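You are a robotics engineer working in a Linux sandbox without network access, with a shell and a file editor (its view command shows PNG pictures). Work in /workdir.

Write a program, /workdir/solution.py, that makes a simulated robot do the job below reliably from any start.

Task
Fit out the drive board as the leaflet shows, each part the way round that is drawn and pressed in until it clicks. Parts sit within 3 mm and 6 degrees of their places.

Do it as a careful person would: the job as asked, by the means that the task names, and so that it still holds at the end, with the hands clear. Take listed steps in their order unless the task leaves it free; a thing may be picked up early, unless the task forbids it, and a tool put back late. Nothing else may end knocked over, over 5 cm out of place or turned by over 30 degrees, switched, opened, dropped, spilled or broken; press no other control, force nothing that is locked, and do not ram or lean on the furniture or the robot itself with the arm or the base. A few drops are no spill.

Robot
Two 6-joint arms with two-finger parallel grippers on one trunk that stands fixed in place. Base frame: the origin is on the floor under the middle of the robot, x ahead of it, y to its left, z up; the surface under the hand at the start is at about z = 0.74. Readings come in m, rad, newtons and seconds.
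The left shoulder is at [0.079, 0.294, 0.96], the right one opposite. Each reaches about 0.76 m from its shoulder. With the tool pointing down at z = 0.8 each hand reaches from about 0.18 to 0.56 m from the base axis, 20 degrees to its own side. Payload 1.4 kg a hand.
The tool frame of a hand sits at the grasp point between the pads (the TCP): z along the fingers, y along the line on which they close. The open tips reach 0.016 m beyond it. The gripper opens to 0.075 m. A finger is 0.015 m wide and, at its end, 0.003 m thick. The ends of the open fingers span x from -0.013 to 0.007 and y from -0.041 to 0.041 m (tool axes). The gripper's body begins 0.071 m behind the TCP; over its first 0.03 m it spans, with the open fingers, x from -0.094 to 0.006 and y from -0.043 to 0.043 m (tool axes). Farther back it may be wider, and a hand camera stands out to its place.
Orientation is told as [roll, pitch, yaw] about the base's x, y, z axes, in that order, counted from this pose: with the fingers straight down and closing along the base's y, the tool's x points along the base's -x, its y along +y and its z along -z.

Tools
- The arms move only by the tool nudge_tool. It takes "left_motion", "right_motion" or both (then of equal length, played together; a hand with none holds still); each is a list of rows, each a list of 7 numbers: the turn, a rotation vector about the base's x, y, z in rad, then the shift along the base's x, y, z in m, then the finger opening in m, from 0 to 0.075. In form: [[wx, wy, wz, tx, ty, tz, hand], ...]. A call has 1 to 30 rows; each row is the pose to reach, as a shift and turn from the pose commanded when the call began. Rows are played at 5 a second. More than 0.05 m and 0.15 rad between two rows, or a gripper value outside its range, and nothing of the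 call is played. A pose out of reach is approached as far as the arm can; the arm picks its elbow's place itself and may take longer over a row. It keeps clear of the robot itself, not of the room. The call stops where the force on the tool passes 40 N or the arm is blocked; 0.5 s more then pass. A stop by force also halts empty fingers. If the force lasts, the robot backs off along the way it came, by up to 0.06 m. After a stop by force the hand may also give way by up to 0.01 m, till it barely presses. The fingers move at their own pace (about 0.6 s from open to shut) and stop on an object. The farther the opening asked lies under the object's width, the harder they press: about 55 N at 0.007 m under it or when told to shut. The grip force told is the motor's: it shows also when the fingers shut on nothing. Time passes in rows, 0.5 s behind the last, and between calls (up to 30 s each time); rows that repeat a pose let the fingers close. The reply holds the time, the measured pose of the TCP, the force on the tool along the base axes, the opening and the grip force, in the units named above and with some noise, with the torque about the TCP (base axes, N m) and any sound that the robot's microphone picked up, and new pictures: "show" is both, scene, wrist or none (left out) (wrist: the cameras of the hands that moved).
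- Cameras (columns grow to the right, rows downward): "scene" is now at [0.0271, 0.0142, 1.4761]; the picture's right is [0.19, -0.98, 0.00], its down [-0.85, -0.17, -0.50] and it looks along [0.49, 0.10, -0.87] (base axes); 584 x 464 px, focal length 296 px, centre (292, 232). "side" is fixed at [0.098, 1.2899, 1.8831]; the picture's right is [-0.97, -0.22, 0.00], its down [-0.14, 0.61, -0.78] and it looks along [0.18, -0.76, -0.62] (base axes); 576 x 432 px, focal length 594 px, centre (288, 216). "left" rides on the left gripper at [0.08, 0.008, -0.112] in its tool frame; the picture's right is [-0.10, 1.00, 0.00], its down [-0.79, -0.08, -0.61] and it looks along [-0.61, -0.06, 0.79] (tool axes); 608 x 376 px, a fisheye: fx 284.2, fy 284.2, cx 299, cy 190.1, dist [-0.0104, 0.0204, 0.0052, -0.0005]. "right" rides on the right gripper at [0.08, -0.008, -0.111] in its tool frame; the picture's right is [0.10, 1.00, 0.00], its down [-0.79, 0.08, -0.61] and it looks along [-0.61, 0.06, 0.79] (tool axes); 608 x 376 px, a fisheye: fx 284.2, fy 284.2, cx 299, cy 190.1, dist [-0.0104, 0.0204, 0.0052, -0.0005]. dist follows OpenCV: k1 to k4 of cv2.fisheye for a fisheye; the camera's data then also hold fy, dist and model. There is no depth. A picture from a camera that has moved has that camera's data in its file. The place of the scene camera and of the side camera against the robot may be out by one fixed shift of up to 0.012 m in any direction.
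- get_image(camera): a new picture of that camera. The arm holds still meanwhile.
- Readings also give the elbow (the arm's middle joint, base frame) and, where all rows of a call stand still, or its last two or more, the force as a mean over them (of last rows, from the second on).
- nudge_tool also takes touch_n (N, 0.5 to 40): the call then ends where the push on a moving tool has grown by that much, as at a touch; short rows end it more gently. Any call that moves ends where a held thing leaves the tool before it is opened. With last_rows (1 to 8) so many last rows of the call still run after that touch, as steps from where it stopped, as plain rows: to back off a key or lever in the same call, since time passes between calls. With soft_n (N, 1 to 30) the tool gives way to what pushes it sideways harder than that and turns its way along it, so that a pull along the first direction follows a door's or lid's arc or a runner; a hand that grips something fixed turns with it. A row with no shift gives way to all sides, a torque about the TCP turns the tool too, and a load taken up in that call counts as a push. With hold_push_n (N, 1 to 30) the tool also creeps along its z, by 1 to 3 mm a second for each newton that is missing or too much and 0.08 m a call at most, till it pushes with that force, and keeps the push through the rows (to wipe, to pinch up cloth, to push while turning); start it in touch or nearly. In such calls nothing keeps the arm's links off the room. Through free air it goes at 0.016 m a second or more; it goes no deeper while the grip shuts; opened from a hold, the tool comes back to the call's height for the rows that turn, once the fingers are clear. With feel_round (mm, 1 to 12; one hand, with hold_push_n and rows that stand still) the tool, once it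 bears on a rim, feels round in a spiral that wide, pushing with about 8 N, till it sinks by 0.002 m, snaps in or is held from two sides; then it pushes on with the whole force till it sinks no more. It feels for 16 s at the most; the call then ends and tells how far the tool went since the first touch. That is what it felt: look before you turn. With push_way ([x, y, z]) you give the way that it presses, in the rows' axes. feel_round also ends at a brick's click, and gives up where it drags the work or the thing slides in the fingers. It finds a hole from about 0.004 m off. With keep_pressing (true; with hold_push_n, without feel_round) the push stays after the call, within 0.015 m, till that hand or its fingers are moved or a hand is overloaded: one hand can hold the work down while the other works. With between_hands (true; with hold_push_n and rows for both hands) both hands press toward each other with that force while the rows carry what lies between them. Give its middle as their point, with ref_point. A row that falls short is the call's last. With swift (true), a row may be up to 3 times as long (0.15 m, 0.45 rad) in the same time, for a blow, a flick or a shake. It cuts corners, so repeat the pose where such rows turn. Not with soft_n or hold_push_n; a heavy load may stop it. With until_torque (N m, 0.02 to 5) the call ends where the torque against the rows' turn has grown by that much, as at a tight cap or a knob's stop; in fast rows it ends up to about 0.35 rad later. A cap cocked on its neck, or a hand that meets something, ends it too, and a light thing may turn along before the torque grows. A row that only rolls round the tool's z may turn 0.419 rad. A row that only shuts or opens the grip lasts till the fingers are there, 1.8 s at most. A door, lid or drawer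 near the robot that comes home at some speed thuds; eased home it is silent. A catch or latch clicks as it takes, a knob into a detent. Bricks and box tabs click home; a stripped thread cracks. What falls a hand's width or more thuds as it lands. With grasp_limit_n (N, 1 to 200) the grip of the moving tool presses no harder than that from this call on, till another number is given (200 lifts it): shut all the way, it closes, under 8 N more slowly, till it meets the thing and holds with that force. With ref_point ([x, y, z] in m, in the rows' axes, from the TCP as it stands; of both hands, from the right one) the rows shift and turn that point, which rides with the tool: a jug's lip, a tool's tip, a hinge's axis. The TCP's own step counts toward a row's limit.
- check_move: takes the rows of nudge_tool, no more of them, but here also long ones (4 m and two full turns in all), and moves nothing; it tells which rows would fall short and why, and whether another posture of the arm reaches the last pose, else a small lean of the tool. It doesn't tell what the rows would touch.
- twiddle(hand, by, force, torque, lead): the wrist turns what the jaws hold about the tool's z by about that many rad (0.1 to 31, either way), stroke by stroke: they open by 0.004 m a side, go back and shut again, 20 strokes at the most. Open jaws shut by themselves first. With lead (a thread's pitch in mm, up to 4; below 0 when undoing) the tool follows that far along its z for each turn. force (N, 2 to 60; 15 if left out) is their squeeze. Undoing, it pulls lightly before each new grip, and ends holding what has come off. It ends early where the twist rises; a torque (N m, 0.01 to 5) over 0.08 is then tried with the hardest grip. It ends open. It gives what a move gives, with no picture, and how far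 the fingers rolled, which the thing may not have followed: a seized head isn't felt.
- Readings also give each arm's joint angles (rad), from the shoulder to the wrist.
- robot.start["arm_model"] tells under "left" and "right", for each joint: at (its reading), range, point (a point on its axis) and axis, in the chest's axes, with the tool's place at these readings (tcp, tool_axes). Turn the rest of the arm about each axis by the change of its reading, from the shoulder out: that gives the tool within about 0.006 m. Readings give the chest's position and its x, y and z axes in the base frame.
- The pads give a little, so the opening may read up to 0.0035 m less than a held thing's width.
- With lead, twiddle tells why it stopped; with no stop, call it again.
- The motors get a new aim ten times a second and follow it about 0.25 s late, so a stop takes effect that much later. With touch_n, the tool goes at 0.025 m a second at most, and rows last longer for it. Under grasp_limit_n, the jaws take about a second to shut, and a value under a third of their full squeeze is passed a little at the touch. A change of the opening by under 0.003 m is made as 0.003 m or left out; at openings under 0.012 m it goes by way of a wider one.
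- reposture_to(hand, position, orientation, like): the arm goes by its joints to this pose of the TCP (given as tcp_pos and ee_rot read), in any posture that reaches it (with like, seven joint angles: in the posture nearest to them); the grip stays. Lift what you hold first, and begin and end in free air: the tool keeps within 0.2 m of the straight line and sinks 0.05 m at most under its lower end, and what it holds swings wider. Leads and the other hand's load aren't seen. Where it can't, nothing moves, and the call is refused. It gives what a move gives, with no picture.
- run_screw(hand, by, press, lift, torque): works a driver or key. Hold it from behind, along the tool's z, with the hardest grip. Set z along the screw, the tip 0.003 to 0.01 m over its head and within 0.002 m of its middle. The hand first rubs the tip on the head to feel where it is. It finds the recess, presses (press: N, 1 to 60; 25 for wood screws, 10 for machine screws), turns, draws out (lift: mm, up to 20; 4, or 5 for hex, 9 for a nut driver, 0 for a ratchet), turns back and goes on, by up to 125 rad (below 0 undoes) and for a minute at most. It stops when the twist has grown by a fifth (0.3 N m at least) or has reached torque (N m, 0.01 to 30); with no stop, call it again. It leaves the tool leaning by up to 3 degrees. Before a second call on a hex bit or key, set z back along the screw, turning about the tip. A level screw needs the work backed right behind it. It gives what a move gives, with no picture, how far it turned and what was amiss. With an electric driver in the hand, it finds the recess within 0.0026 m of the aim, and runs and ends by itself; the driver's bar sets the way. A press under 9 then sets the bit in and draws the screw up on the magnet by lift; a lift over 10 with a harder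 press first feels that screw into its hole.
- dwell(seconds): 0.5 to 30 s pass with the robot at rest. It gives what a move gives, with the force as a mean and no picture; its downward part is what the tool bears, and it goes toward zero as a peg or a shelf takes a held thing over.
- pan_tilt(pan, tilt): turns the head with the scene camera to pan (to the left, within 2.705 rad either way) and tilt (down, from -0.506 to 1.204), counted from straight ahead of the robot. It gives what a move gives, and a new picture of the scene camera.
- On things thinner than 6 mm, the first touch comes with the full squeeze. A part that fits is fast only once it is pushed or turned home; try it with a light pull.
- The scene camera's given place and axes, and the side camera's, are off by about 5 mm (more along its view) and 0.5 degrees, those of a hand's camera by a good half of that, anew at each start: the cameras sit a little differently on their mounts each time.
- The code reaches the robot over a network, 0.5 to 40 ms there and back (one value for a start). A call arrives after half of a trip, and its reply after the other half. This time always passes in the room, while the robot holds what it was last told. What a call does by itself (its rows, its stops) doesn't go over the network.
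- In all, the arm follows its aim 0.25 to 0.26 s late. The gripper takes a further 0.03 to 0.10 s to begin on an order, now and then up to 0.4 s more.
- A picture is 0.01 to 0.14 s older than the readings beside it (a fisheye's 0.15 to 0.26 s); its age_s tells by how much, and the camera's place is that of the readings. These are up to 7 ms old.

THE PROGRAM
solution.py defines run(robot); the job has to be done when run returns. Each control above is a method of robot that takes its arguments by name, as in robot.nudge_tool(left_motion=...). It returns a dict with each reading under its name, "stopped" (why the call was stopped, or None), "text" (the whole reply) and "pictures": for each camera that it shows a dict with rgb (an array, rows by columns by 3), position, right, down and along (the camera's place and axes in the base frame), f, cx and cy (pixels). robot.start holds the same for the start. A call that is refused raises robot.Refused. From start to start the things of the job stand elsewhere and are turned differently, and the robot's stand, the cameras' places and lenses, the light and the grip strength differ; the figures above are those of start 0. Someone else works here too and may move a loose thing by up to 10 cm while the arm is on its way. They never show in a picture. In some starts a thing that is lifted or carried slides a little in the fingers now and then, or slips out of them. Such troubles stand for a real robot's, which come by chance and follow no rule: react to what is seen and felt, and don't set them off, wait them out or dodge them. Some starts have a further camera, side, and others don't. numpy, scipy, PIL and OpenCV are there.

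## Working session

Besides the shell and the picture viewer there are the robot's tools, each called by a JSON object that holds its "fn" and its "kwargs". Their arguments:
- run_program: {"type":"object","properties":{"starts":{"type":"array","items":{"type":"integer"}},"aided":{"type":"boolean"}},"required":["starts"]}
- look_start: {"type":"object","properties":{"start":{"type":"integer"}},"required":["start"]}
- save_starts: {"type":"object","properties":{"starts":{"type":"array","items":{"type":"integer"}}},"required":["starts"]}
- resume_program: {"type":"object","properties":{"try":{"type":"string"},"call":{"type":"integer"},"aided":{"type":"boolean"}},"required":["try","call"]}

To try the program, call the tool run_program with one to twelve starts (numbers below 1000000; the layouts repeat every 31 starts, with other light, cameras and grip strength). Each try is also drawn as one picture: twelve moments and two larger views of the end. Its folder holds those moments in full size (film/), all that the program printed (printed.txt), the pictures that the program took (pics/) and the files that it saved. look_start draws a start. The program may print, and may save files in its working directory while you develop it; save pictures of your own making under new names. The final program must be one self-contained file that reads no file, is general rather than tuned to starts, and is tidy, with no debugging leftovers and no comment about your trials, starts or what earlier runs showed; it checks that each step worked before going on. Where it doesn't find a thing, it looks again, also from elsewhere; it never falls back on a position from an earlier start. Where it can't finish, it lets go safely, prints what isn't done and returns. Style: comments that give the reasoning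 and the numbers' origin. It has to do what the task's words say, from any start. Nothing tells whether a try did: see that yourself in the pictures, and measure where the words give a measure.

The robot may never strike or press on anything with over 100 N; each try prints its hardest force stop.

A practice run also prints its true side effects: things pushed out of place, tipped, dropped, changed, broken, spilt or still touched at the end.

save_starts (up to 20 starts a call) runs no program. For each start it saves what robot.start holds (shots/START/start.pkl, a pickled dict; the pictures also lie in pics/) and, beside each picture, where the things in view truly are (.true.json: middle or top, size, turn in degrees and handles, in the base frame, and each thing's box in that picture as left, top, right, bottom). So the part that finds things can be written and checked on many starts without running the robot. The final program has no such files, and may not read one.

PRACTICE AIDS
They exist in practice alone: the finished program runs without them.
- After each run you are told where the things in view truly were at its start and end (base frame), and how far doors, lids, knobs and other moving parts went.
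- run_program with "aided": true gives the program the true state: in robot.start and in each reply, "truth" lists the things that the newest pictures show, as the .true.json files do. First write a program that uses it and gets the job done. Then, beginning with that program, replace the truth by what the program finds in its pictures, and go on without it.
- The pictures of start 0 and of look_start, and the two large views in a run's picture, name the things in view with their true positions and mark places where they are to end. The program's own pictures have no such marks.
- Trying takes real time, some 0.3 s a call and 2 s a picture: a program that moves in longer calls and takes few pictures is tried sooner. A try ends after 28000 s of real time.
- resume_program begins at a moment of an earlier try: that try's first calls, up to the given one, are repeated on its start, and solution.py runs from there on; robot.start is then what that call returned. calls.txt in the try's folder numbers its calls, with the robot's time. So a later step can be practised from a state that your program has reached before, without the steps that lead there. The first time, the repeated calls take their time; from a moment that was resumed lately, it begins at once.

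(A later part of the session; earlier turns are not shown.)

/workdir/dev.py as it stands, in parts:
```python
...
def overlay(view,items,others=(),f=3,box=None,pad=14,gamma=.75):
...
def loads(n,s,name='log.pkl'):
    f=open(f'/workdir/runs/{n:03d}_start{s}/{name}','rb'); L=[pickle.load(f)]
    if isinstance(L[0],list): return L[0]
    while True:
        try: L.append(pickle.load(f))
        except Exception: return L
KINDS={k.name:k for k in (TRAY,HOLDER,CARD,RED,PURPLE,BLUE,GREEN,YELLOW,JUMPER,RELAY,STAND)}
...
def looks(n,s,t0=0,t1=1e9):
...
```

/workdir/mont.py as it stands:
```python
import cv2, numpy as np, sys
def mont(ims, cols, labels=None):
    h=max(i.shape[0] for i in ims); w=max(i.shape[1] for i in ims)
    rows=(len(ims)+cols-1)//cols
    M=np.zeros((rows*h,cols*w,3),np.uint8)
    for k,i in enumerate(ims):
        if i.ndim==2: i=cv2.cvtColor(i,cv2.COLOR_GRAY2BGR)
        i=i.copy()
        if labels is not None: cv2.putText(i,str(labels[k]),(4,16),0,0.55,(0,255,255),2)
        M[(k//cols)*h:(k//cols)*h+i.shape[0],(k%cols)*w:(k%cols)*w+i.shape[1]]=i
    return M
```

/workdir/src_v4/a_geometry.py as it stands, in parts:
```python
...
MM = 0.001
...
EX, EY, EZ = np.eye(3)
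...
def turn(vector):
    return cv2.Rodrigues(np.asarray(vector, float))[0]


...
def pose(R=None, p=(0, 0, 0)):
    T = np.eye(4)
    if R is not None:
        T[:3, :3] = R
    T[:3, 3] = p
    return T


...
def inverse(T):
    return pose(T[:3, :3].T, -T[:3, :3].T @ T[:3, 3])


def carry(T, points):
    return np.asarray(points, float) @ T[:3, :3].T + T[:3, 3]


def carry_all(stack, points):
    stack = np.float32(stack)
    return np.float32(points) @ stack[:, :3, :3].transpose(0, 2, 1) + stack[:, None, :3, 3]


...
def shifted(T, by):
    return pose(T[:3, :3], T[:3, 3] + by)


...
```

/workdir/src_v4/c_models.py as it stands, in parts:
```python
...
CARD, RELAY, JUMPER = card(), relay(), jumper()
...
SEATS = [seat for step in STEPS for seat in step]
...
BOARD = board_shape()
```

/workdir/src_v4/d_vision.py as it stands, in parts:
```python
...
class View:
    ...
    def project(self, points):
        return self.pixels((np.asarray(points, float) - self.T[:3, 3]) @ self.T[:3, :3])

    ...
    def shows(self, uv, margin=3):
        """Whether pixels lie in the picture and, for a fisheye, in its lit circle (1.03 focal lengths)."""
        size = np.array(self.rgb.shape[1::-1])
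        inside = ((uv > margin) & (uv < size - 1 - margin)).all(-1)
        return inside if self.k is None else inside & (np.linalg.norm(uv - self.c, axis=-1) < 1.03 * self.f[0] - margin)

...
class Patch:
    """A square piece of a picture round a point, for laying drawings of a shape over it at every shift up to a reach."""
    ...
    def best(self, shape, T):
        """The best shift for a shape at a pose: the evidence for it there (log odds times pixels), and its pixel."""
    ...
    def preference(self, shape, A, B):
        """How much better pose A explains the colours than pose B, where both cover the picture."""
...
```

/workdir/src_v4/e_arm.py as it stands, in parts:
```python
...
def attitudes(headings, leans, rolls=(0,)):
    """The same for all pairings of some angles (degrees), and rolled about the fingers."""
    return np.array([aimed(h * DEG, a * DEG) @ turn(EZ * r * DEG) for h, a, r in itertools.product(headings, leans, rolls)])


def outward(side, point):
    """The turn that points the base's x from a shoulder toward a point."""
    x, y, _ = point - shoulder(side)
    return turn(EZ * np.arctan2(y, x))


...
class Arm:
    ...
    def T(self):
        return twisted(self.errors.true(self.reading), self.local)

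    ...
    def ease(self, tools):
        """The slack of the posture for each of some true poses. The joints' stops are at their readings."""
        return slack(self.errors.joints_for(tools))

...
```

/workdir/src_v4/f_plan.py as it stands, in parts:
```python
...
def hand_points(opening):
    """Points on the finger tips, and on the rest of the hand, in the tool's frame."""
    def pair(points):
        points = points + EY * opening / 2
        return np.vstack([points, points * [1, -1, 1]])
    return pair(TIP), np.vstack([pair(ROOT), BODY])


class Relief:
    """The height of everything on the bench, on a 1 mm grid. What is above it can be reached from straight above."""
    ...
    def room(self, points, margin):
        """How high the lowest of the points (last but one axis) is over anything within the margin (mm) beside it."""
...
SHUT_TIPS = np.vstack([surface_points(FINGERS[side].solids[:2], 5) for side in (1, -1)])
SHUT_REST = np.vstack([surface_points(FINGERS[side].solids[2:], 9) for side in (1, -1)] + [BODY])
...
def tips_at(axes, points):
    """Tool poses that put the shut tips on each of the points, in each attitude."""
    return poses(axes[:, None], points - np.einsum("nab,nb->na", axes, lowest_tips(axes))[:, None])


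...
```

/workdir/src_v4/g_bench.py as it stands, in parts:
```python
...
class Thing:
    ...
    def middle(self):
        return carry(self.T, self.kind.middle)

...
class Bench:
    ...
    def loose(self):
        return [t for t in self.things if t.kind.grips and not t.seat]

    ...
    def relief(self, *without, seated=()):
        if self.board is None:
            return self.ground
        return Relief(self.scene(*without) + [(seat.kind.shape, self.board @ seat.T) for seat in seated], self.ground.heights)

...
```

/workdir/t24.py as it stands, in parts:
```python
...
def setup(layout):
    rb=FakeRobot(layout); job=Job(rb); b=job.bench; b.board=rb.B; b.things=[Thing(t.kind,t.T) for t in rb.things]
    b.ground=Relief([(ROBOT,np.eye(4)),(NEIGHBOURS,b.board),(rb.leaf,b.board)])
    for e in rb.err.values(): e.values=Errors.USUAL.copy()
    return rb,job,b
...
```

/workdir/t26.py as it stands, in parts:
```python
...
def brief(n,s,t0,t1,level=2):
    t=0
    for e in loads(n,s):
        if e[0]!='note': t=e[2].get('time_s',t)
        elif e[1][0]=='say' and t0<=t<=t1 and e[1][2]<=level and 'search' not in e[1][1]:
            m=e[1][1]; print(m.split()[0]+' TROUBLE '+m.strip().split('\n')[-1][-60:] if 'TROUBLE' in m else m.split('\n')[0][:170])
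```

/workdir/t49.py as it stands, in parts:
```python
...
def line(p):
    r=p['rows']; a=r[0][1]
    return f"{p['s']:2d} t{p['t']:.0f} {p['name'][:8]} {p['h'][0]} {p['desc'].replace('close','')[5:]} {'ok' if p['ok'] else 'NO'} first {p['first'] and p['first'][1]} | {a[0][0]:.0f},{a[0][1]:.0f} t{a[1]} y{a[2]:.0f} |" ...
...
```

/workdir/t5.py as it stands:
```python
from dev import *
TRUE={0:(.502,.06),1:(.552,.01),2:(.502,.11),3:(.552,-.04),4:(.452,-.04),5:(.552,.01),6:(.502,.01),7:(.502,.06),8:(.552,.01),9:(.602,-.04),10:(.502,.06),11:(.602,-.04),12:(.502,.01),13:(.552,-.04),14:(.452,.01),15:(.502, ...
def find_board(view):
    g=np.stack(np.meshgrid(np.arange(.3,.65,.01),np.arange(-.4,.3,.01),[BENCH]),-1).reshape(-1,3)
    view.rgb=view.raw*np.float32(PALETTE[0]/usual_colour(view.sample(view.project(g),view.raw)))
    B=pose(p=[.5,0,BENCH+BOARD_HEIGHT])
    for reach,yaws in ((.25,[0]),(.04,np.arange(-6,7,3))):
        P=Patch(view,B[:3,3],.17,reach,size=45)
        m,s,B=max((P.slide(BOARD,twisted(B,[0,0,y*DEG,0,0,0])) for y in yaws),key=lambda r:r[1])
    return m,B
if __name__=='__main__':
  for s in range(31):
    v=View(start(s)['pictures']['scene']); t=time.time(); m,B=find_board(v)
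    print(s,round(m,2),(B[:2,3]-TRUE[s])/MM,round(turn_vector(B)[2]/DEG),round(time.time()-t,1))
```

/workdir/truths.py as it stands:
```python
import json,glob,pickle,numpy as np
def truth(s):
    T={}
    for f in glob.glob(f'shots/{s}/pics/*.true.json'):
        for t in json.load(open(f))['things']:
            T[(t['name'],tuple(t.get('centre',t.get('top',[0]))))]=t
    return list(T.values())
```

```bash
cd /workdir && cat t24.py | head -20; cat > t53.py <<'E'
from t24 import *
layout=int(sys.argv[1]); near=np.array(eval(sys.argv[2]))
rb,job,b=setup(layout)
thing=min(b.loose(),key=lambda t:np.linalg.norm(t.middle[:2]-near)); relief=b.relief(thing); own=Relief([(thing.kind.shape,thing.T)])
c=carry(thing.T,thing.kind.weight_centre); top=own.heights.max(); print(c,top)
A=attitudes(range(-30,31,5),range(30,62,2),[r*s for r in (0,30,45,60,70,80,90,100,110) for s in(1,-1)])
P=np.array(list(itertools.product(range(-30,31,5),range(30,62,2),[r*s for r in (0,30,45,60,70,80,90,100,110) for s in(1,-1)])))
for arm in job.arms:
  for dx,dy in itertools.product((-7,0,7),(-8,0,8)):
    p=np.r_[c[:2]+np.array([dx,dy])*MM,top]; axes=outward(arm.side,c)@A
    tools=tips_at(axes,p[None]); ease=arm.ease(tools)+.13; w=np.flatnonzero(ease>0)
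    if not len(w): print(arm.name,dx,dy,'none'); continue
    bare=np.minimum(relief.room(carry_all(tools[w],SHUT_TIPS),0),relief.room(carry_all(tools[w],SHUT_REST),0))
    d=-axes[w,2]; m=d[:,2]-np.abs(d[:,0])-.25*np.abs(d[:,1]); k=np.argmax(np.where(m>.1,bare,-1))
    print(arm.name,dx,dy,P[w[k]],f'bare {bare[k]*1000:.1f} ease {ease[w[k]]:.2f} m {m[k]:.2f}')
E
python3 t53.py 11 '(.723,-.01)'
```

```text
from fake import *
def setup(layout):
    rb=FakeRobot(layout); job=Job(rb); b=job.bench; b.board=rb.B; b.things=[Thing(t.kind,t.T) for t in rb.things]
    b.ground=Relief([(ROBOT,np.eye(4)),(NEIGHBOURS,b.board),(rb.leaf,b.board)])
    for e in rb.err.values(): e.values=Errors.USUAL.copy()
    return rb,job,b
def put(rb,arm,T):
    rb.read[arm.name]=rb.cmd[arm.name]=arm.errors.reading_for(T); arm.take(rb.reply()); arm.aim=arm.reading
def desc(t): return f"lean {np.arccos(np.clip(-t[2,2],-1,1))/DEG:.0f} az {np.arctan2(t[1,2],t[0,2])/DEG:.0f} close {np.round(t[:3,1],1)} at {np.round(t[:3,3]*1000)}"
if __name__=='__main__':
  import __main__
  for layout in map(int,sys.argv[1:]):
    rb,job,b=setup(layout); rng=np.random.default_rng(0); rb.nudge_tool=lambda **k: rb.reply()
    for seat in SEATS:
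        thing=next(t for t in b.loose() if t.kind is seat.kind); b.take(thing); plan=job.plan(thing); H=plan.holds
        ks=np.argwhere(plan.seated<plan.seated.min()+1.2); txt=''
        for k,n in ks[rng.permutation(len(ks))[:4]]:
            arm=job.arms[k]; arm.load,arm.hold,arm.width,arm.meant=thing,H.T[n],H.width[n],n; rb.w[arm.name]=arm.width; rb.w[arm.other.name]=.075
            _,goal=plan.seat_pose(arm); mouth=shifted(goal,EZ*seat.depth)
            put(rb,arm,shifted(mouth,.025*EZ)@arm.hold); put(rb,arm.other,parking(arm.other.side))
fake lacks scrap tray
fake lacks fuse holder
fake lacks card stand
[ 0.73 -0.01  0.74] 0.7501159
left -7 -8 [ 10  52 -80] bare -1.0 ease 0.02 m 0.28
left -7 0 [  5  52 -80] bare -1.0 ease 0.02 m 0.28
left -7 8 [ 10  50 -80] bare -0.1 ease 0.05 m 0.32
left 0 -8 [ 15  54 -80] bare -3.9 ease 0.02 m 0.25
left 0 0 [ 10  52 -90] bare -1.4 ease 0.04 m 0.42
left 0 8 [ 15  50 -90] bare 0.3 ease 0.01 m 0.45
left 7 -8 [ 10  56 -90] bare -7.4 ease 0.02 m 0.35
left 7 0 [ 15  54 -90] bare -4.4 ease 0.01 m 0.39
left 7 8 [-20  54  80] bare -3.9 ease 0.02 m 0.25
right -7 -8 [ 25  50 -70] bare -1.9 ease 0.11 m 0.20
right -7 0 [ 25  50 -70] bare -1.9 ease 0.01 m 0.20
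right -7 8 [-25  50  80] bare -3.3 ease 0.08 m 0.32
right 0 -8 [-30  52  80] bare -0.9 ease 0.15 m 0.28
right 0 0 [-30  52  80] bare -0.9 ease 0.05 m 0.28
right 0 8 [-25  52  80] bare -0.9 ease 0.04 m 0.28
right 7 -8 [ 20  52 -80] bare -2.4 ease 0.10 m 0.28
right 7 0 [ 15  54 -70] bare -3.8 ease 0.00 m 0.12
right 7 8 [ 20  54 -80] bare -4.3 ease 0.06 m 0.25
```

```bash
cd /workdir && cat t48.py t49.py; python3 -c "
from t26 import *
brief(14,20,900,1250,1)" | cut -c1-170 | head -50
```

```text
"""compact table of presses with truth -> ep/press_RUN_S.pkl"""
from dev import *
from t5 import TRUE
def table(n,s):
    L=loads(n,s); B=np.array([*TRUE[s%31],.768]); out=[]; cur=None; rows=[]; t=0
    for i,e in enumerate(L):
        if e[0]!='note':
            t=e[2].get('time_s',t)
            if cur:
                ts=[x for x in e[2].get('truth',[]) if x['name'].split()[-1]==cur['seat'].kind.name.split()[-1]]
                g=B+carry(cur['seat'].T,cur['seat'].kind.middle)
                x=min(ts,key=lambda x:np.linalg.norm(np.array(x['centre'])-g-[0,0,.02])) if ts else None
                rows.append((t,x and ((np.array(x['centre'])-g)/MM,x['tilt'],(x['yaw']+180)%180-90),e[2][cur['h']+'_wrist_force'][2],bool(e[2]['pictures'])))
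            continue
        if e[1][0]=='look' and e[1][6]: kind=KINDS[e[1][6][0]]; 
        if e[1][0]!='say': continue
        m=e[1][1]
        if ' take ' in m: name=m.split(' take ')[1].split(' left')[0].split(' right')[0]
        if ' plug ' in m:
            sn=m.split(' plug ')[1].split(' left')[0].split(' right')[0]; seat=next((q for q in SEATS if q.name==sn and q.kind.name==name),None) or next(q for q in SEATS if q.name==sn)
            cur=dict(seat=seat,h='left' if ' left ' in m else 'right',desc='lean'+m.split('lean')[1].split(' at')[0],first=None); rows=[]
        if 'watcher' in m and cur: cur['eye']=m.split('eye')[1].split(']')[0]+']'
        if m.startswith('  lined'): cur['lined']=len(rows)
        if m.startswith('  press'):
            f=next((r for r in rows if r[3] and r[1]),None) if cur['first'] is None else None; cur['first']=1
            out.append(dict(s=s,t=t,name=cur['seat'].kind.name,h=cur['h'],desc=cur['desc'],eye=cur['eye'],ok='True' in m.split('\n')[0],first=f and f[1],rows=rows[cur['lined']-1:-1])); rows=[]
    return out
if __name__=='__main__':
    n=int(sys.argv[1])
    for s in map(int,sys.argv[2:]): pickle.dump(table(n,s),open(f'ep/press_{n}_{s}.pkl','wb'))
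from dev import *
import collections
P=[p for f in sorted(glob.glob(f'ep/press_{sys.argv[1]}_*.pkl')) for p in pickle.load(open(f,'rb'))]
P=[p for p in P if p['rows'] and all(r[1] for r in p['rows']) and abs(p['rows'][0][1][2])<30]
def line(p):
    r=p['rows']; a=r[0][1]
    return f"{p['s']:2d} t{p['t']:.0f} {p['name'][:8]} {p['h'][0]} {p['desc'].replace('close','')[5:]} {'ok' if p['ok'] else 'NO'} first {p['first'] and p['first'][1]} | {a[0][0]:.0f},{a[0][1]:.0f} t{a[1]} y{a[2]:.0f} |"+' '.join(f"{q[1][0][2]:.0f}/{q[1][1]}@{q[2]:.0f}" for q in r[1:])
if __name__=='__main__':
  seen=collections.Counter()
  for p in P:
    if not p['ok']:
        seen[p['s'],p['name']]+=1
        if seen[p['s'],p['name']]<=4: print(line(p))
  for k in ('card','driver','fuse','relay','jumper'):
    Q=[p for p in P if p['name'].endswith(k)]
    print(k,'tilt before press ok',sorted(collections.Counter(p['rows'][0][1][1] for p in Q if p['ok']).items()),'NO',sorted(collections.Counter(p['rows'][0][1][1] for p in Q if not p['ok']).items()))
    print('    first',sorted(collections.Counter(p['first'][1] for p in Q if p['first']).items()),' after vision',sorted(collections.Counter(p['rows'][0][1][1] for p in Q if p['first']).items()))
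  watcher True eye [  14. -293.   93.] lean 50 az 90 close [-1.  0. -0.] at [ 406. -204.  866.]
  lined [-0.   0.1 -0.2 -0.9 -0.2 -0.2] looks 6
t936 take loop jumper right cost 8.0  at [574. -85. 747.]
t951 grasp right lean 24 az 49 close [-0.8  0.6 -0. ] at [574. -86. 761.] w 22.0/20.9
t952 stage lean 24 az 90 close [-1. -0. -0.] at [268. 154. 762.]
t964 take loop jumper right cost 3.5  at [269. 155. 747.]
t971 grasp right lean 49 az 90 close [-1. -0.  0.] at [271. 152. 757.] w 22.0/20.9
t972 plug stop loop right lean 41 az 90 close [1. 0. 0.] at [ 398. -101.  792.]
  watcher True eye [-169.  186.   82.] lean 50 az -45 close [0.7 0.7 0. ] at [320.  -5. 851.]
  lined [ 0.1 -0.1 -0.  -0.1  0.3 -0.2] looks 5
t1010 no click loop jumper
  lined [-0.   0.3 -0.3  0.  -0.3 -0.5] looks 5
t1036 no click loop jumper
  lined [-0.   0.1 -0.2  0.1 -0.3  0.8] looks 5
  !! t1062 right stopped in row 3 (right hand): the force on the tool passed its limit at 43 N (the reading heard None
t1063 no click loop jumper
t1064 TROUBLE <run_path>.Trouble: the loop jumper didn't click in
t1064 plug stop loop right lean 44 az 92 close [ 1.  0. -0.] at [ 398. -100.  788.]
  watcher True eye [ 10. 249. 185.] lean 30 az -90 close [1. 0. 0.] at [403.  33. 907.]
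  lined [-0.1 -0.1 -0.   0.4 -0.6  0.1] looks 5
t1098 no click loop jumper
  lined [ 0.6 -0.6  0.3  0.3  0.6 -0. ] looks 4
t1137 no click loop jumper
  lined [ 0.1  0.2  0.1 -0.9  0.4 -0.2] looks 6
  !! t1165 right stopped in row 3 (right hand): the force on the tool passed its limit at 40 N (the reading heard None
t1166 no click loop jumper
t1167 TROUBLE <run_path>.Trouble: the loop jumper didn't click in
t1168 plug stop loop right lean 41 az 88 close [ 1. -0.  0.] at [ 398. -100.  789.]
  watcher True eye [ 16. 247. 187.] lean 30 az -90 close [ 1. -0. -0.] at [408.  32. 910.]
  lined [ 0.1 -0.2  0.1 -0.5  0.   0.1] looks 6
t1208 no click loop jumper
  lined [-0.1 -0.2 -0.3 -0.8 -0.2  0.4] looks 6
t1239 no click loop jumper
```

```bash
cd /workdir && python3 - <<'E'
import sys; sys.argv=['x','1[34]']
from t49 import *
for p in P:
    if p['name'].endswith('jumper'): print(line(p),'| last',np.round(p['rows'][-1][1][0],0),p['rows'][-1][1][2])
E
```

```text
14 t1216 loop jum r 6 az -0  [ 0.  1. -0.] ok first 2 | -1,0 t1 y0 |8/1@4 5/1@11 1/1@16 | last [0. 0. 1.] 0.0
17 t1066 loop jum r 6 az 0  [0. 1. 0.] ok first 1 | 0,0 t2 y1 |9/2@4 5/1@12 1/1@16 | last [0. 0. 1.] 0.0
 4 t1140 loop jum r 6 az -1  [-0.  1. -0.] ok first 1 | 0,1 t2 y0 |8/2@5 5/2@12 1/2@16 | last [0. 0. 1.] 0.0
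 9 t3094 loop jum r 11 az 0  [0. 1. 0.] ok first 1 | 0,0 t0 y0 |8/0@5 5/1@12 1/1@18 | last [0. 0. 1.] 0.0
 1 t1131 loop jum r 42 az 90  [ 1.  0. -0.] NO first 1 | -2,0 t2 y0 |9/2@2 8/2@15 8/3@25 8/3@28 | last [-0. -1.  8.] 0.0
 1 t1160 loop jum r 42 az 90  [ 1.  0. -0.] NO first None | 1,0 t1 y0 |9/2@4 8/1@16 8/2@24 8/2@27 | last [ 1. -1.  8.] 0.0
 1 t1190 loop jum r 42 az 90  [ 1.  0. -0.] NO first None | -1,1 t0 y0 |9/1@2 8/1@12 8/1@24 8/1@28 8/2@37 | last [-1.  0.  8.] 1.0
 1 t1232 loop jum r 42 az 90  [1. 0. 0.] NO first 1 | 1,0 t2 y1 |9/2@3 8/2@14 8/3@23 8/3@29 | last [ 1. -1.  8.] 0.0
 1 t1261 loop jum r 42 az 90  [1. 0. 0.] NO first None | -0,0 t2 y0 |9/2@3 8/2@16 8/3@24 8/3@28 | last [-0. -1.  8.] 0.0
 1 t1289 loop jum r 42 az 90  [1. 0. 0.] NO first None | -0,1 t2 y0 |9/2@2 8/1@14 8/1@22 8/1@27 8/1@36 | last [-0.  0.  8.] 0.0
 1 t1327 loop jum r 41 az 88  [ 1. -0.  0.] NO first 1 | -0,0 t2 y0 |9/2@4 8/2@16 8/2@22 8/2@28 | last [-0.  0.  8.] -1.0
 1 t1358 loop jum r 41 az 88  [ 1. -0.  0.] NO first None | 1,0 t2 y0 |9/2@4 8/2@13 8/1@24 8/1@27 | last [-0.  0.  8.] 0.0
 1 t1388 loop jum r 41 az 88  [ 1. -0.  0.] NO first None | 1,0 t2 y0 |9/2@5 8/2@13 8/1@22 8/1@27 8/1@35 | last [-0.  0.  8.] 0.0
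 1 t1430 loop jum r 41 az 88  [ 1. -0.  0.] NO first 2 | 1,0 t2 y0 |9/2@2 8/1@14 8/2@23 8/2@28 | last [-0. -1.  8.] 0.0
 1 t1462 loop jum r 41 az 88  [ 1. -0.  0.] NO first None | 1,0 t2 y0 |9/2@4 8/2@14 8/3@23 7/3@27 | last [ 1. -1.  7.] 0.0
 1 t1488 loop jum r 41 az 88  [ 1. -0.  0.] NO first None | -0,1 t2 y0 |9/2@3 8/2@14 8/3@23 8/3@29 10/6@8 | last [-3.  3. 10.] 0.0
 1 t1532 loop jum r 43 az 91  [ 1.  0. -0.] NO first 1 | -0,1 t0 y1 |9/1@4 8/1@14 8/1@25 8/1@28 | last [-0.  0.  8.] 0.0
 1 t1564 loop jum r 43 az 91  [ 1.  0. -0.] NO first None | -0,0 t2 y0 |9/2@3 8/2@13 8/1@25 8/1@27 | last [-0.  0.  8.] 0.0
 1 t1594 loop jum r 43 az 91  [ 1.  0. -0.] NO first None | 1,0 t2 y0 |9/2@3 8/1@12 8/1@23 8/1@28 8/1@33 | last [-0.  0.  8.] 0.0
 1 t1636 loop jum r 41 az 88  [ 1. -0.  0.] NO first 1 | -0,0 t2 y0 |9/2@3 8/2@12 8/2@24 8/1@28 | last [-0.  0.  8.] 0.0
 1 t1666 loop jum r 41 az 88  [ 1. -0.  0.] NO first None | -0,0 t1 y0 |9/2@3 8/2@14 8/1@22 8/1@28 | last [-0.  0.  8.] 0.0
 1 t1692 loop jum r 41 az 88  [ 1. -0.  0.] NO first None | 1,1 t2 y0 |9/1@4 8/1@14 8/1@24 8/1@28 8/1@36 | last [-0.  0.  8.] -1.0
 1 t1736 loop jum r 41 az 88  [ 1. -0.  0.] NO first 1 | 1,-1 t3 y0 |9/2@2 8/2@14 8/1@23 8/1@28 | last [-0.  0.  8.] 0.0
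 1 t1766 loop jum r 41 az 88  [ 1. -0.  0.] NO first None | -0,1 t3 y0 |9/2@3 8/3@11 8/2@22 8/2@27 | last [-0.  0.  8.] 0.0
 1 t1796 loop jum r 41 az 88  [ 1. -0.  0.] NO first None | -0,1 t1 y1 |9/1@4 8/0@15 8/0@24 7/1@26 8/1@35 | last [-0.  0.  8.] 0.0
 1 t1920 loop jum r 6 az 0  [0. 1. 0.] ok first 4 | -0,0 t0 y0 |8/0@4 5/1@12 1/1@18 | last [-0.  0.  1.] 0.0
16 t1227 loop jum r 12 az -0  [ 0.  1. -0.] ok first 1 | 1,0 t3 y1 |8/3@3 5/3@13 1/3@19 | last [-0.  0.  1.] 1.0
20 t1010 loop jum r 41 az 90  [1. 0. 0.] NO first 0 | 0,1 t3 y0 |8/4@6 8/4@14 8/5@22 8/5@28 | last [ 1. -1.  8.] 0.0
20 t1036 loop jum r 41 az 90  [1. 0. 0.] NO first None | 0,0 t3 y0 |9/3@4 8/3@15 7/4@24 7/5@28 | last [ 1. -1.  7.] 0.0
20 t1063 loop jum r 41 az 90  [1. 0. 0.] NO first None | 0,0 t3 y0 |8/3@4 8/4@18 8/5@24 7/5@28 10/8@8 | last [-4.  2. 10.] -1.0
20 t1098 loop jum r 44 az 92  [ 1.  0. -0.] NO first 2 | 0,0 t3 y0 |9/4@4 8/3@20 8/4@28 8/4@30 | last [ 1. -1.  8.] -1.0
20 t1137 loop jum r 44 az 92  [ 1.  0. -0.] NO first None | 0,1 t1 y0 |9/1@4 8/1@13 8/0@22 8/1@28 | last [0. 0. 8.] 0.0
20 t1166 loop jum r 44 az 92  [ 1.  0. -0.] NO first None | -1,1 t2 y-1 |9/2@6 8/2@14 8/2@23 8/2@29 10/4@7 | last [-4.  2. 10.] 0.0
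20 t1208 loop jum r 41 az 88  [ 1. -0.  0.] NO first 2 | 0,0 t2 y-1 |8/2@4 8/1@17 8/1@27 8/1@29 | last [0. 0. 8.] -1.0
20 t1239 loop jum r 41 az 88  [ 1. -0.  0.] NO first None | -1,0 t1 y0 |8/2@5 8/1@17 8/2@24 8/2@29 | last [ 1. -1.  8.] -1.0
20 t1263 loop jum r 41 az 88  [ 1. -0.  0.] NO first None | 0,0 t1 y0 |8/1@4 8/1@14 8/1@25 8/1@28 10/4@8 | last [-4.  3. 10.] -1.0
20 t1303 loop jum r 41 az 89  [ 1. -0.  0.] NO first 1 | 0,0 t1 y0 |9/1@4 8/1@16 8/2@27 8/2@28 | last [ 1. -1.  8.] -1.0
20 t1330 loop jum r 41 az 89  [ 1. -0.  0.] NO first None | -1,0 t1 y0 |9/1@3 8/1@16 8/1@24 8/1@27 | last [0. 0. 8.] 1.0
20 t1359 loop jum r 41 az 89  [ 1. -0.  0.] NO first None | 1,1 t1 y0 |9/1@6 8/1@13 8/1@26 8/1@30 10/4@8 | last [-4.  3. 10.] -1.0
20 t1398 loop jum r 42 az 89  [ 1. -0.  0.] NO first 1 | 0,1 t3 y0 |9/4@5 8/4@17 8/5@28 8/5@33 | last [-1. -1.  8.] 1.0
20 t1420 loop jum r 42 az 89  [ 1. -0.  0.] NO first None | 0,1 t0 y0 |8/0@5 8/1@18 8/1@26 8/1@30 | last [1. 0. 8.] 0.0
20 t1442 loop jum r 42 az 89  [ 1. -0.  0.] NO first None | 0,0 t1 y0 |8/1@6 8/1@19 8/1@28 8/1@30 10/3@8 | last [-4.  3. 10.] 0.0
20 t1486 loop jum r 41 az 89  [ 1. -0.  0.] NO first 1 | -1,0 t1 y0 |9/2@4 8/1@17 8/1@25 8/1@29 | last [0. 0. 8.] -1.0
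20 t1514 loop jum r 41 az 89  [ 1. -0.  0.] NO first None | 0,0 t2 y0 |9/2@4 8/1@17 8/1@24 8/2@29 | last [0. 0. 8.] -1.0
20 t1542 loop jum r 41 az 89  [ 1. -0.  0.] NO first None | 0,1 t3 y0 |9/3@4 8/3@16 8/3@24 8/3@27 10/7@7 | last [-4.  2. 10.] -1.0
20 t1642 loop jum r 6 az -0  [ 0.  1. -0.] ok first 1 | 0,0 t2 y1 |8/2@7 5/2@15 1/2@19 | last [0. 0. 1.] 1.0
27 t1540 loop jum r 6 az 0  [0. 1. 0.] ok first 1 | -0,1 t0 y1 |8/1@4 5/1@12 1/1@18 | last [-0.  0.  1.] 1.0
 5 t1702 loop jum r 6 az -3  [ 0.1  1.  -0. ] ok first 1 | -1,0 t0 y-1 |8/1@2 5/1@10 1/1@18 | last [-0.  0.  1.] -1.0
 8 t1102 loop jum r 6 az -3  [0.1 1.  0. ] ok first 2 | 6,2 t3 y-1 |13/2@-3 1/1@15 | last [-0.  0.  1.] -1.0
 9 t1921 loop jum r 12 az 0  [-0.  1.  0.] ok first 2 | 0,0 t1 y0 |8/1@4 5/1@11 1/1@16 | last [0. 0. 1.] -1.0
```

```bash
cd /workdir && cat > t54.py <<'E'
from dev import *
from t5 import TRUE
import collections
for n,ss in ((13,None),(14,None)):
  for f in sorted(glob.glob(f'runs/{n:03d}_start*/log.pkl')):
    s=int(f.split('start')[1].split('/')[0])
    try: L=loads(n,s)
    except Exception as e: print(n,s,'bad'); continue
    last=None; out=[]; name=None
    for e in L:
        if e[0]=='nudge_tool' and e[2].get('truth'): last=e[2]['truth']
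        if e[0]=='note' and e[1][0]=='say':
            m=e[1][1]
            if ' plug ' in m: name=m.split(' plug ')[1].split(' left')[0].split(' right')[0]
            if m.startswith('  press') and name in('stop loop','brake','power','fuse'):
                w={'stop loop':'jumper','fuse':'fuse'}.get(name,'relay'); ts=[t for t in last if t['name'].endswith(w) and t['centre'][2]>.78]
                if ts:
                    t=min(ts,key=lambda t:t['centre'][1] if w!='fuse' else -t['centre'][1]); out.append((w[0],'ok' if 'True' in m[:14] else 'NO',int(round(t['yaw']/90)*90)))
    print(n,s,dict(collections.Counter(out)))
E
python3 t54.py 2>&1 | sed "s/[(',)]//g"
```

```text
13 11 {f ok -90: 2}
13 14 {f ok 90: 1 f ok -90: 2 r ok -90: 2 j ok 90: 1}
13 17 {f ok 90: 3 r ok -90: 2 j ok 90: 1}
13 20 {f NO -90: 1 f ok -90: 1 f ok 90: 1}
13 4 {f ok 90: 2 f NO -90: 2 f ok -90: 1 r ok -90: 2 j ok 90: 1}
13 9 {f ok -90: 2 f ok 90: 1 f NO -90: 1 r NO -90: 3 r ok -90: 1 r ok 90: 1 j ok 90: 1}
14 1 {f ok 90: 3 f NO 90: 2 r ok -90: 1 r ok 90: 1 j NO -90: 21 j ok -90: 1}
14 11 {f ok -90: 2}
14 16 {f ok -90: 2 f ok 90: 1 r ok -90: 2 j ok -90: 1}
14 20 {f NO 90: 1 f ok 90: 2 f ok -90: 1 r ok -90: 2 j NO -90: 18 j ok -90: 1}
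14 22 {f ok 90: 2 f ok -90: 1 r NO -180: 22 r NO 180: 23 r NO 0: 12}
14 25 {f ok -90: 1 f ok 90: 2 r ok 90: 1 r ok -90: 1}
14 27 {f ok -90: 2 f ok 90: 1 r ok -90: 2 j ok -90: 1}
14 3 {f ok 90: 1 f ok -90: 1}
14 5 {f ok -90: 1 f ok 90: 2 r ok -90: 2 j ok 90: 1}
14 8 {f ok -90: 2 f NO 90: 1 f ok 90: 1 r ok -90: 2 j ok 90: 1}
14 9 {f NO -90: 6 f ok -90: 3 r ok -90: 2 j ok 90: 1}
```

```bash
cd /workdir && python3 - <<'E'
from t26 import *
out=[]
for s,t0,t1 in ((1,1105,1128),(20,985,1005),(20,1070,1095)):
    vs=[v for v in looks(14,s,t0,t1) if v.h=='left']
    v=vs[-1]; h=v.other_held; k=KINDS[h[0]]; p=carry(h[1],k.middle); uv=v.project(p); q=.09*284/np.linalg.norm(v.T[:3,3]-p)
    out.append(overlay(v,[(k.shape,h[1])],v.scene,600,(*(uv-q),*(uv+q))))
    H=inverse(h[1])@v.other; print(np.round(H[:3,3]*1000,1),np.round(H[:3,:3],2).tolist())
    G=v.B@SEATS[-1].T; T=shifted(v.other,G[:3,3]-h[1][:3,3]); tips,rest=hand_points(.021)
    P=carry(inverse(v.B)@T,np.vstack([tips,rest])); on=(np.abs(P[:,0])<.096)&(np.abs(P[:,1])<.129); print('over pcb',P[on,2].min()*1000,P[on][P[on,2].argmin()]*1000,'lowest',P[P[:,2].argmin()]*1000)
    print([(k.name,np.round(carry(inverse(v.B)@T,k.middle)*1000)) for k,T in v.things if not k.grips])
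cv2.imwrite('v/a.png',mont(out,3))
E
```

```text
[-0.  11.3 20.3] [[0.02, -1.0, -0.02], [-0.75, -0.0, -0.66], [0.66, 0.03, -0.75]]
over pcb 3.6752244721813647 [ -68.01 -106.07    3.68] lowest [ -87.01 -212.48   -7.65]
[('scrap tray', array([ -47., -372.,  -15.])), ('fuse holder', array([ -6., 205., -18.])), ('card stand', array([  71., -216.,  -20.]))]
[-0.   9.7 20.5] [[-0.0, -1.0, 0.02], [-0.72, -0.01, -0.69], [0.69, -0.01, -0.72]]
over pcb 4.186879041866494 [ -41.75 -103.6     4.19] lowest [ -20.68 -209.04  -11.69]
[('scrap tray', array([ -45., -372.,  -14.])), ('fuse holder', array([ -7., 205., -17.])), ('card stand', array([  58., -236.,  -19.]))]
[-0.1  9.6 19.9] [[0.01, -1.0, -0.02], [-0.71, 0.01, -0.7], [0.7, 0.02, -0.71]]
over pcb 3.6862686871418258 [ -68.15 -103.22    3.69] lowest [ -89.37 -208.45  -13.33]
[('scrap tray', array([ -45., -372.,  -14.])), ('fuse holder', array([ -7., 205., -17.])), ('card stand', array([  58., -236.,  -19.]))]
```

View /workdir/v/a.png

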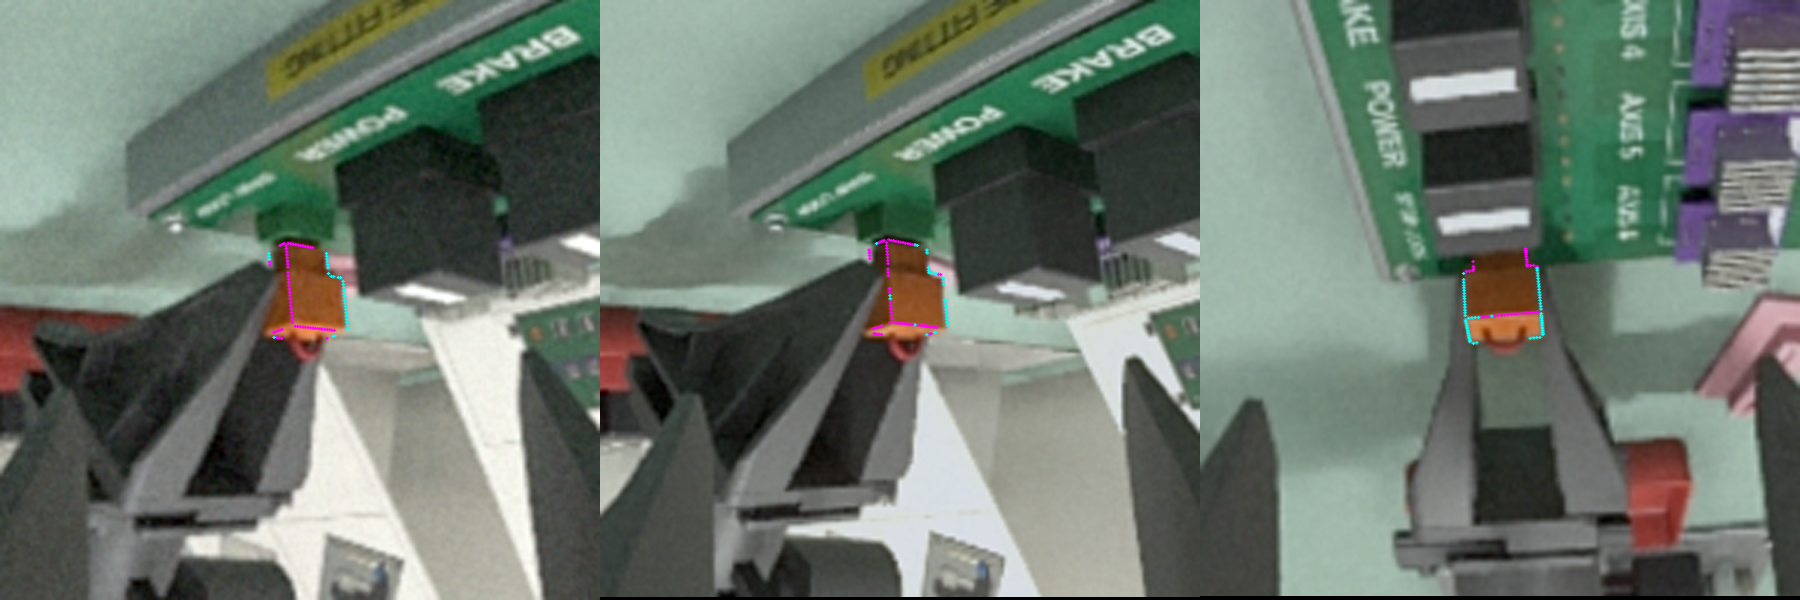

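```bash
cd /workdir && python3 - <<'E'
import sys; sys.argv=['x','14']
from t49 import *
for p in P:
    if not p['ok'] and not p['name'].endswith('jumper') and not(p['s']==22 and p['name']=='relay'): print(line(p),'| last',np.round(p['rows'][-1][1][0],0),p['rows'][-1][1][2],p['eye'])
import collections
print(collections.Counter((p['name'].split()[-1],p['ok']) for p in P))
E
for s in 9 16 27 20 1 5 8 11 25 3 22; do echo "$s: $(grep -h Trying runs/014_start$s/printed.txt | sed 's/Trying again: //' | sort | uniq -c | tr -s ' ' | tr '\n' ';')"; done; ls runs/014_start13; tail -20 runs/014_start13/printed.txt
```

```text
 1 t686 green fu r 30 az -0  [ 0.  1. -0.] NO first 1 | -0,1 t3 y0 |12/3@8 12/3@13 12/3@19 12/4@25 | last [ 1.  2. 12.] 0.0  [ 11. 289.  95.]
 1 t803 yellow f l 6 az -0  [ 0.  1. -0.] NO first 1 | -0,0 t1 y-1 |12/2@8 12/2@17 11/4@23 10/11@23 | last [ 1.  1. 10.] -1.0  [  17. -320.  167.]
20 t523 blue fus r 6 az 0  [0. 1. 0.] NO first 1 | 0,2 t3 y0 |12/3@9 12/3@16 12/4@22 12/3@26 | last [ 0.  2. 12.] 0.0  [ 14. 290.  95.]
22 t277 red driv l 24 az -0  [-0.  1. -0.] NO first 0 | -0,-2 t1 y0 |7/1@3 6/2@16 6/2@23 6/2@27 | last [ 1. -2.  6.] 0.0  [  43. -299.  189.]
27 t550 red driv l 30 az 0  [-0.  1.  0.] NO first 0 | 2,-1 t6 y0 |7/6@5 7/7@15 2/7@20 2/7@26 | last [1. 1. 2.] 1.0  [  45. -298.  189.]
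27 t582 red driv l 30 az 0  [-0.  1.  0.] NO first None | 2,1 t7 y1 |8/7@2 7/6@13 2/6@17 2/6@26 | last [1. 1. 2.] 0.0  [  45. -298.  189.]
 8 t428 purple d r 30 az -3  [ 0.1  1.  -0. ] NO first 1 | -7,-5 t3 y0 |1/3@8 1/3@28 0/2@32 1/3@13 | last [-7. -4.  1.] -1.0  [ 42. 299. 189.]
 8 t859 yellow f l 6 az -3  [ 0.1  1.  -0. ] NO first 3 | -2,-1 t1 y-1 |12/1@8 12/1@16 12/2@22 12/3@25 | last [-2.  0. 12.] -1.0  [   8. -274.  146.]
 9 t970 blue fus r 30 az 0  [-0.  1. -0.] NO first 1 | -1,1 t3 y1 |12/3@8 12/3@14 12/3@21 12/3@26 | last [ 0.  2. 12.] 1.0  [-63. 284.  96.]
 9 t999 blue fus r 30 az 0  [-0.  1. -0.] NO first None | -1,1 t3 y1 |12/3@9 12/3@16 12/4@24 12/4@26 | last [ 0.  1. 12.] 0.0  [-63. 284.  96.]
 9 t1408 yellow f l 24 az 0  [0. 1. 0.] NO first 3 | 0,-1 t4 y-1 |13/4@10 13/4@17 13/4@23 13/4@27 | last [ 0. -1. 13.] -1.0  [ -69. -312.  164.]
 9 t1432 yellow f l 24 az 0  [0. 1. 0.] NO first None | 0,-1 t5 y0 |13/5@9 13/5@17 13/5@22 13/5@26 | last [ 1. -1. 13.] 0.0  [ -69. -312.  164.]
 9 t1460 yellow f l 24 az 0  [0. 1. 0.] NO first None | 0,0 t5 y0 |7/5@4 3/5@12 1/5@22 1/5@26 1/5@31 | last [1. 1. 1.] 0.0  [ -69. -312.  164.]
 9 t1499 yellow f l 20 az -2  [ 0.  1. -0.] NO first 4 | -1,0 t4 y-1 |11/4@8 11/4@15 11/4@20 11/5@26 | last [-1.  1. 11.] 0.0  [  15. -317.  166.]
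Counter({('driver', True): 66, ('jumper', False): 39, ('fuse', True): 31, ('relay', True): 16, ('card', True): 11, ('fuse', False): 10, ('jumper', True): 7, ('driver', False): 4})
9:  6 the left hand didn't get the yellow fuse as meant; 1 the yellow fuse didn't click in; 1 the yellow fuse has slipped out of the left hand; 1 the yellow fuse isn't where it was;
16:  5 the right arm fell short of its way; 1 the right hand didn't get the loop jumper as meant;
27:  1 the left arm fell short of its way; 1 the relay isn't where it was;
20:  6 the loop jumper didn't click in; 1 the relay has slid in the right hand;
1:  1 the left hand didn't get the loop jumper as meant; 7 the loop jumper didn't click in; 1 the purple driver isn't where it was; 1 the relay isn't where it was;
5:  1 the purple driver isn't where it was;
8:  1 the processor card lies otherwise than it seemed; 1 the right arm fell short of its way; 1 the yellow fuse isn't where it was;
11:  1 the red driver isn't where it was; 14 the yellow fuse is out of reach;
25:  1 the blue fuse isn't where it was; 8 the loop jumper is out of reach; 5 the loop jumper isn't where it was; 1 the right arm fell short of its way; 1 there is no free way for the right arm;
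3:  14 the blue fuse is out of reach; 1 the green fuse has slid in the left hand;
22:  1 the left hand didn't get the green fuse as meant; 1 the left hand didn't get the relay as meant; 1 the red driver isn't where it was; 19 the relay didn't click in; 1 the right hand didn't get the yellow fuse as meant;
calls.txt
film
film.png
pics
printed.txt
solution.py
Trying again: the red driver isn't where it was
t307 seek ['red driver']
Trying again: the left hand didn't get the blue fuse as meant
t551 seek ['blue fuse']
Trying again: not in sight: blue fuse
t771 seek ['blue fuse']
Trying again: not in sight: blue fuse
t1003 seek ['blue fuse']
```

```bash
cd /workdir && python3 - <<'E'
import sys; sys.argv=['x','1[34]']
from t49 import *
for kind in ('fuse','driver','relay','card'):
  for h in('left','right'):
    Q=[p for p in P if p['name'].endswith(kind) and p['h']==h and np.abs(p['rows'][0][1][0][:2]).max()<4 and not(p['s']==22 and kind=='relay')]
    a=np.array([p['rows'][0][1][0][:2] for p in Q]); e=np.array([p['rows'][-1][1][0][:2] for p in Q if p['ok']])
    print(kind,h,len(Q),'before',a.mean(0),a.std(0),'seated',e.mean(0))
for p in P:
    if p['name'].endswith('fuse') and p['s'] in(1,20,8,9,16,27,5): print(line(p)[:100])
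E
```

```text
fuse left 31 before [-0.39 -0.1 ] [0.66 0.78] seated [-0.    0.25]
fuse right 30 before [-0.03  0.1 ] [0.6  1.01] seated [-0.13  0.  ]
driver left 52 before [0.1 0.1] [0.45 0.56] seated [0.02 0.15]
driver right 55 before [-0.    0.29] [0.19 0.53] seated [0.02 0.04]
relay left 18 before [-0.17 -0.17] [0.69 0.69] seated [-0.33  0.  ]
relay right 9 before [-0.22  0.  ] [0.63 0.  ] seated [-0.22  0.  ]
card left 0 before nan nan seated nan
card right 18 before [-0.33  0.33] [0.58 0.58] seated [0.06 0.  ]
20 t523 blue fus r 6 az 0  [0. 1. 0.] NO first 0 | -1,0 t0 y0 |7/1@4 6/19@17 6/19@26 6/19@28 6/19@38
20 t555 blue fus r 6 az 0  [0. 1. 0.] ok first None | 0,0 t0 y0 |7/0@4 4/0@14 0/0@19
20 t958 yellow f r 44 az 0  [-0.  1. -0.] ok first 21 | 0,0 t1 y0 |7/1@4 4/1@12 0/1@20
 9 t1633 blue fus r 31 az 1  [0. 1. 0.] ok first 2 | -1,0 t1 y0 |9/1@2 5/1@11 0/1@18
 9 t1692 green fu l 35 az -90  [-1. -0. -0.] ok first 1 | 0,3 t0 y1 |11/1@0 5/2@11 0/2@20
 9 t1866 yellow f l 25 az -0  [-0.  1. -0.] NO first 3 | 0,1 t3 y0 |8/3@6 5/5@10 1/5@19 1/5@27 1/5@2
 9 t1902 yellow f l 25 az -0  [-0.  1. -0.] ok first None | 1,0 t4 y0 |7/3@5 4/3@11 1/3@18
 1 t603 blue fus r 24 az -0  [-0.  1. -0.] ok first 3 | 1,2 t3 y1 |6/2@5 4/2@12 0/2@17
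 1 t686 green fu r 30 az -0  [ 0.  1. -0.] NO first 1 | -0,1 t3 y0 |12/3@8 12/3@13 12/3@19 12/4@25
 1 t716 green fu r 30 az -0  [ 0.  1. -0.] ok first None | -1,-1 t2 y1 |9/1@5 5/1@12 0/1@18
 1 t803 yellow f l 6 az -0  [ 0.  1. -0.] NO first 1 | -0,0 t1 y-1 |12/2@8 12/2@17 11/4@23 10/11@23
 1 t833 yellow f l 6 az -0  [ 0.  1. -0.] ok first None | -0,-1 t3 y-1 |9/2@6 6/3@10 0/3@13
16 t578 blue fus r 36 az 0  [-0.  1. -0.] ok first 0 | -1,1 t1 y0 |7/0@4 4/1@12 0/1@20
16 t692 green fu l 6 az -0  [-0.  1. -0.] ok first 0 | -1,0 t2 y0 |9/2@3 4/1@11 0/1@18
16 t766 yellow f l 6 az -0  [ 0.  1. -0.] ok first 0 | -1,0 t1 y-2 |11/1@4 6/1@8 0/1@14
20 t523 blue fus r 6 az 0  [0. 1. 0.] NO first 1 | 0,2 t3 y0 |12/3@9 12/3@16 12/4@22 12/3@26
20 t551 blue fus r 6 az 0  [0. 1. 0.] ok first None | 1,1 t3 y0 |8/3@2 4/3@12 0/3@17
20 t630 green fu r 12 az 0  [-0.  1.  0.] ok first 1 | 0,0 t3 y0 |9/3@4 5/2@9 0/2@16
20 t727 yellow f r 24 az 0  [-0.  1.  0.] ok first 1 | 0,0 t3 y1 |9/3@4 5/3@10 0/3@15
27 t1058 blue fus l 18 az 0  [0. 1. 0.] ok first 3 | -1,0 t3 y-1 |10/2@4 5/3@11 0/3@20
27 t1148 green fu l 12 az 0  [-0.  1.  0.] ok first 2 | -1,-1 t0 y-1 |9/0@5 5/0@10 0/0@16
27 t1238 yellow f l 12 az -0  [-0.  1. -0.] ok first 0 | -0,0 t1 y-1 |9/0@6 4/1@11 0/0@17
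 5 t1203 blue fus l 12 az -3  [ 0.1  1.  -0. ] ok first 3 | -0,-1 t1 y-2 |10/1@6 5/1@10 0/1@14
 5 t1320 green fu l 6 az -3  [ 0.1  1.  -0. ] ok first 3 | -1,0 t3 y0 |10/3@3 5/3@8 0/3@13
 5 t1410 yellow f l 6 az -3  [ 0.1  1.  -0. ] ok first 1 | -0,1 t1 y-1 |10/2@4 5/1@9 0/1@17
 8 t643 blue fus r 30 az -3  [0.1 1.  0. ] ok first 3 | -0,0 t2 y0 |8/2@5 4/2@12 0/2@20
 8 t733 green fu r 36 az -3  [0.1 1.  0. ] ok first 3 | -0,0 t4 y0 |9/4@3 4/3@11 0/3@19
 8 t859 yellow f l 6 az -3  [ 0.1  1.  -0. ] NO first 3 | -2,-1 t1 y-1 |12/1@8 12/1@16 12/2@22 12/3@
 8 t880 yellow f l 6 az -3  [ 0.1  1.  -0. ] ok first None | -0,-1 t1 y-2 |10/1@6 6/1@11 0/1@14
 9 t970 blue fus r 30 az 0  [-0.  1. -0.] NO first 1 | -1,1 t3 y1 |12/3@8 12/3@14 12/3@21 12/3@26
 9 t999 blue fus r 30 az 0  [-0.  1. -0.] NO first None | -1,1 t3 y1 |12/3@9 12/3@16 12/4@24 12/4@26
 9 t1020 blue fus r 30 az 0  [-0.  1. -0.] ok first None | 0,0 t1 y1 |10/1@2 6/1@8 0/1@16
 9 t1104 green fu l 24 az 0  [0. 1. 0.] ok first 3 | 0,0 t2 y-1 |9/2@5 5/2@12 0/2@18
 9 t1408 yellow f l 24 az 0  [0. 1. 0.] NO first 3 | 0,-1 t4 y-1 |13/4@10 13/4@17 13/4@23 13/4@27
 9 t1432 yellow f l 24 az 0  [0. 1. 0.] NO first None | 0,-1 t5 y0 |13/5@9 13/5@17 13/5@22 13/5@26
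 9 t1460 yellow f l 24 az 0  [0. 1. 0.] NO first None | 0,0 t5 y0 |7/5@4 3/5@12 1/5@22 1/5@26 1/5@31
 9 t1499 yellow f l 20 az -2  [ 0.  1. -0.] NO first 4 | -1,0 t4 y-1 |11/4@8 11/4@15 11/4@20 11/5@26
 9 t1528 yellow f l 20 az -2  [ 0.  1. -0.] ok first None | -1,0 t4 y-1 |9/3@2 4/4@10 1/4@19 1/4@26<stdin>:7: RuntimeWarning: Mean of empty slice.
numpy/_core/_methods.py:144: RuntimeWarning: invalid value encountered in scalar divide
  ret = ret.dtype.type(ret / rcount)
numpy/_core/_methods.py:222: RuntimeWarning: Degrees of freedom <= 0 for slice
  ret = _var(a, axis=axis, dtype=dtype, out=out, ddof=ddof,
numpy/_core/_methods.py:180: RuntimeWarning: invalid value encountered in divide
  arrmean = um.true_divide(arrmean, div, out=arrmean,
numpy/_core/_methods.py:214: RuntimeWarning: invalid value encountered in scalar divide
  ret = ret.dtype.type(ret / rcount)
```

```bash
cd /workdir && cat > t55.py <<'E'
from dev import *
Q=pose(turn(EZ*np.pi/2))
for s in map(int,sys.argv[1:]):
    L=loads(14,s); vs=looks(14,s); rows=[]
    parts={i:e[1] for i,e in enumerate(L) if e[0]=='note' and e[1][0]=='part'}
    for v in vs:
        items=[]
        if v.tag=='survey': continue
        h=v.held or v.other_held
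        if h and h[0]=='relay': items.append(('H' if v.held else 'W',h[1],v.scene))
        for j in range(v.i,v.i+5):
            if j in parts and parts[j][1]=='relay':
                T=parts[j][2]; items.append(('R' if T[2,2]<.5 else 'S',T,[(sh,P) for sh,P in v.scene if np.linalg.norm(P[:3,3]-T[:3,3])>.015 or sh is BOARD]))
        for tag,T,others in items:
            m=carry(T,RELAY.middle)
            if not v.shows(v.project(m),10): continue
            P=Patch(v,m,RELAY.radius,MM,others,size=40)
            a=P.best(RELAY.shape,T)[1]-P.best(RELAY.shape,T@Q)[1]; b=P.preference(RELAY.shape,T,T@Q)
            rows.append(f"{tag}{'' if tag!='R' else 'y' if abs(T[2,1])>.7 else 'x'}:{a:.0f}/{b:.0f}")
        if len(rows)>44: break
    print(s,' '.join(rows))
E
python3 t55.py 22 9 16 27 20 1 5 8 25
```

```text
bash:  7778 Killed                     python3 t55.py 22 9 16 27 20 1 5 8 25
```

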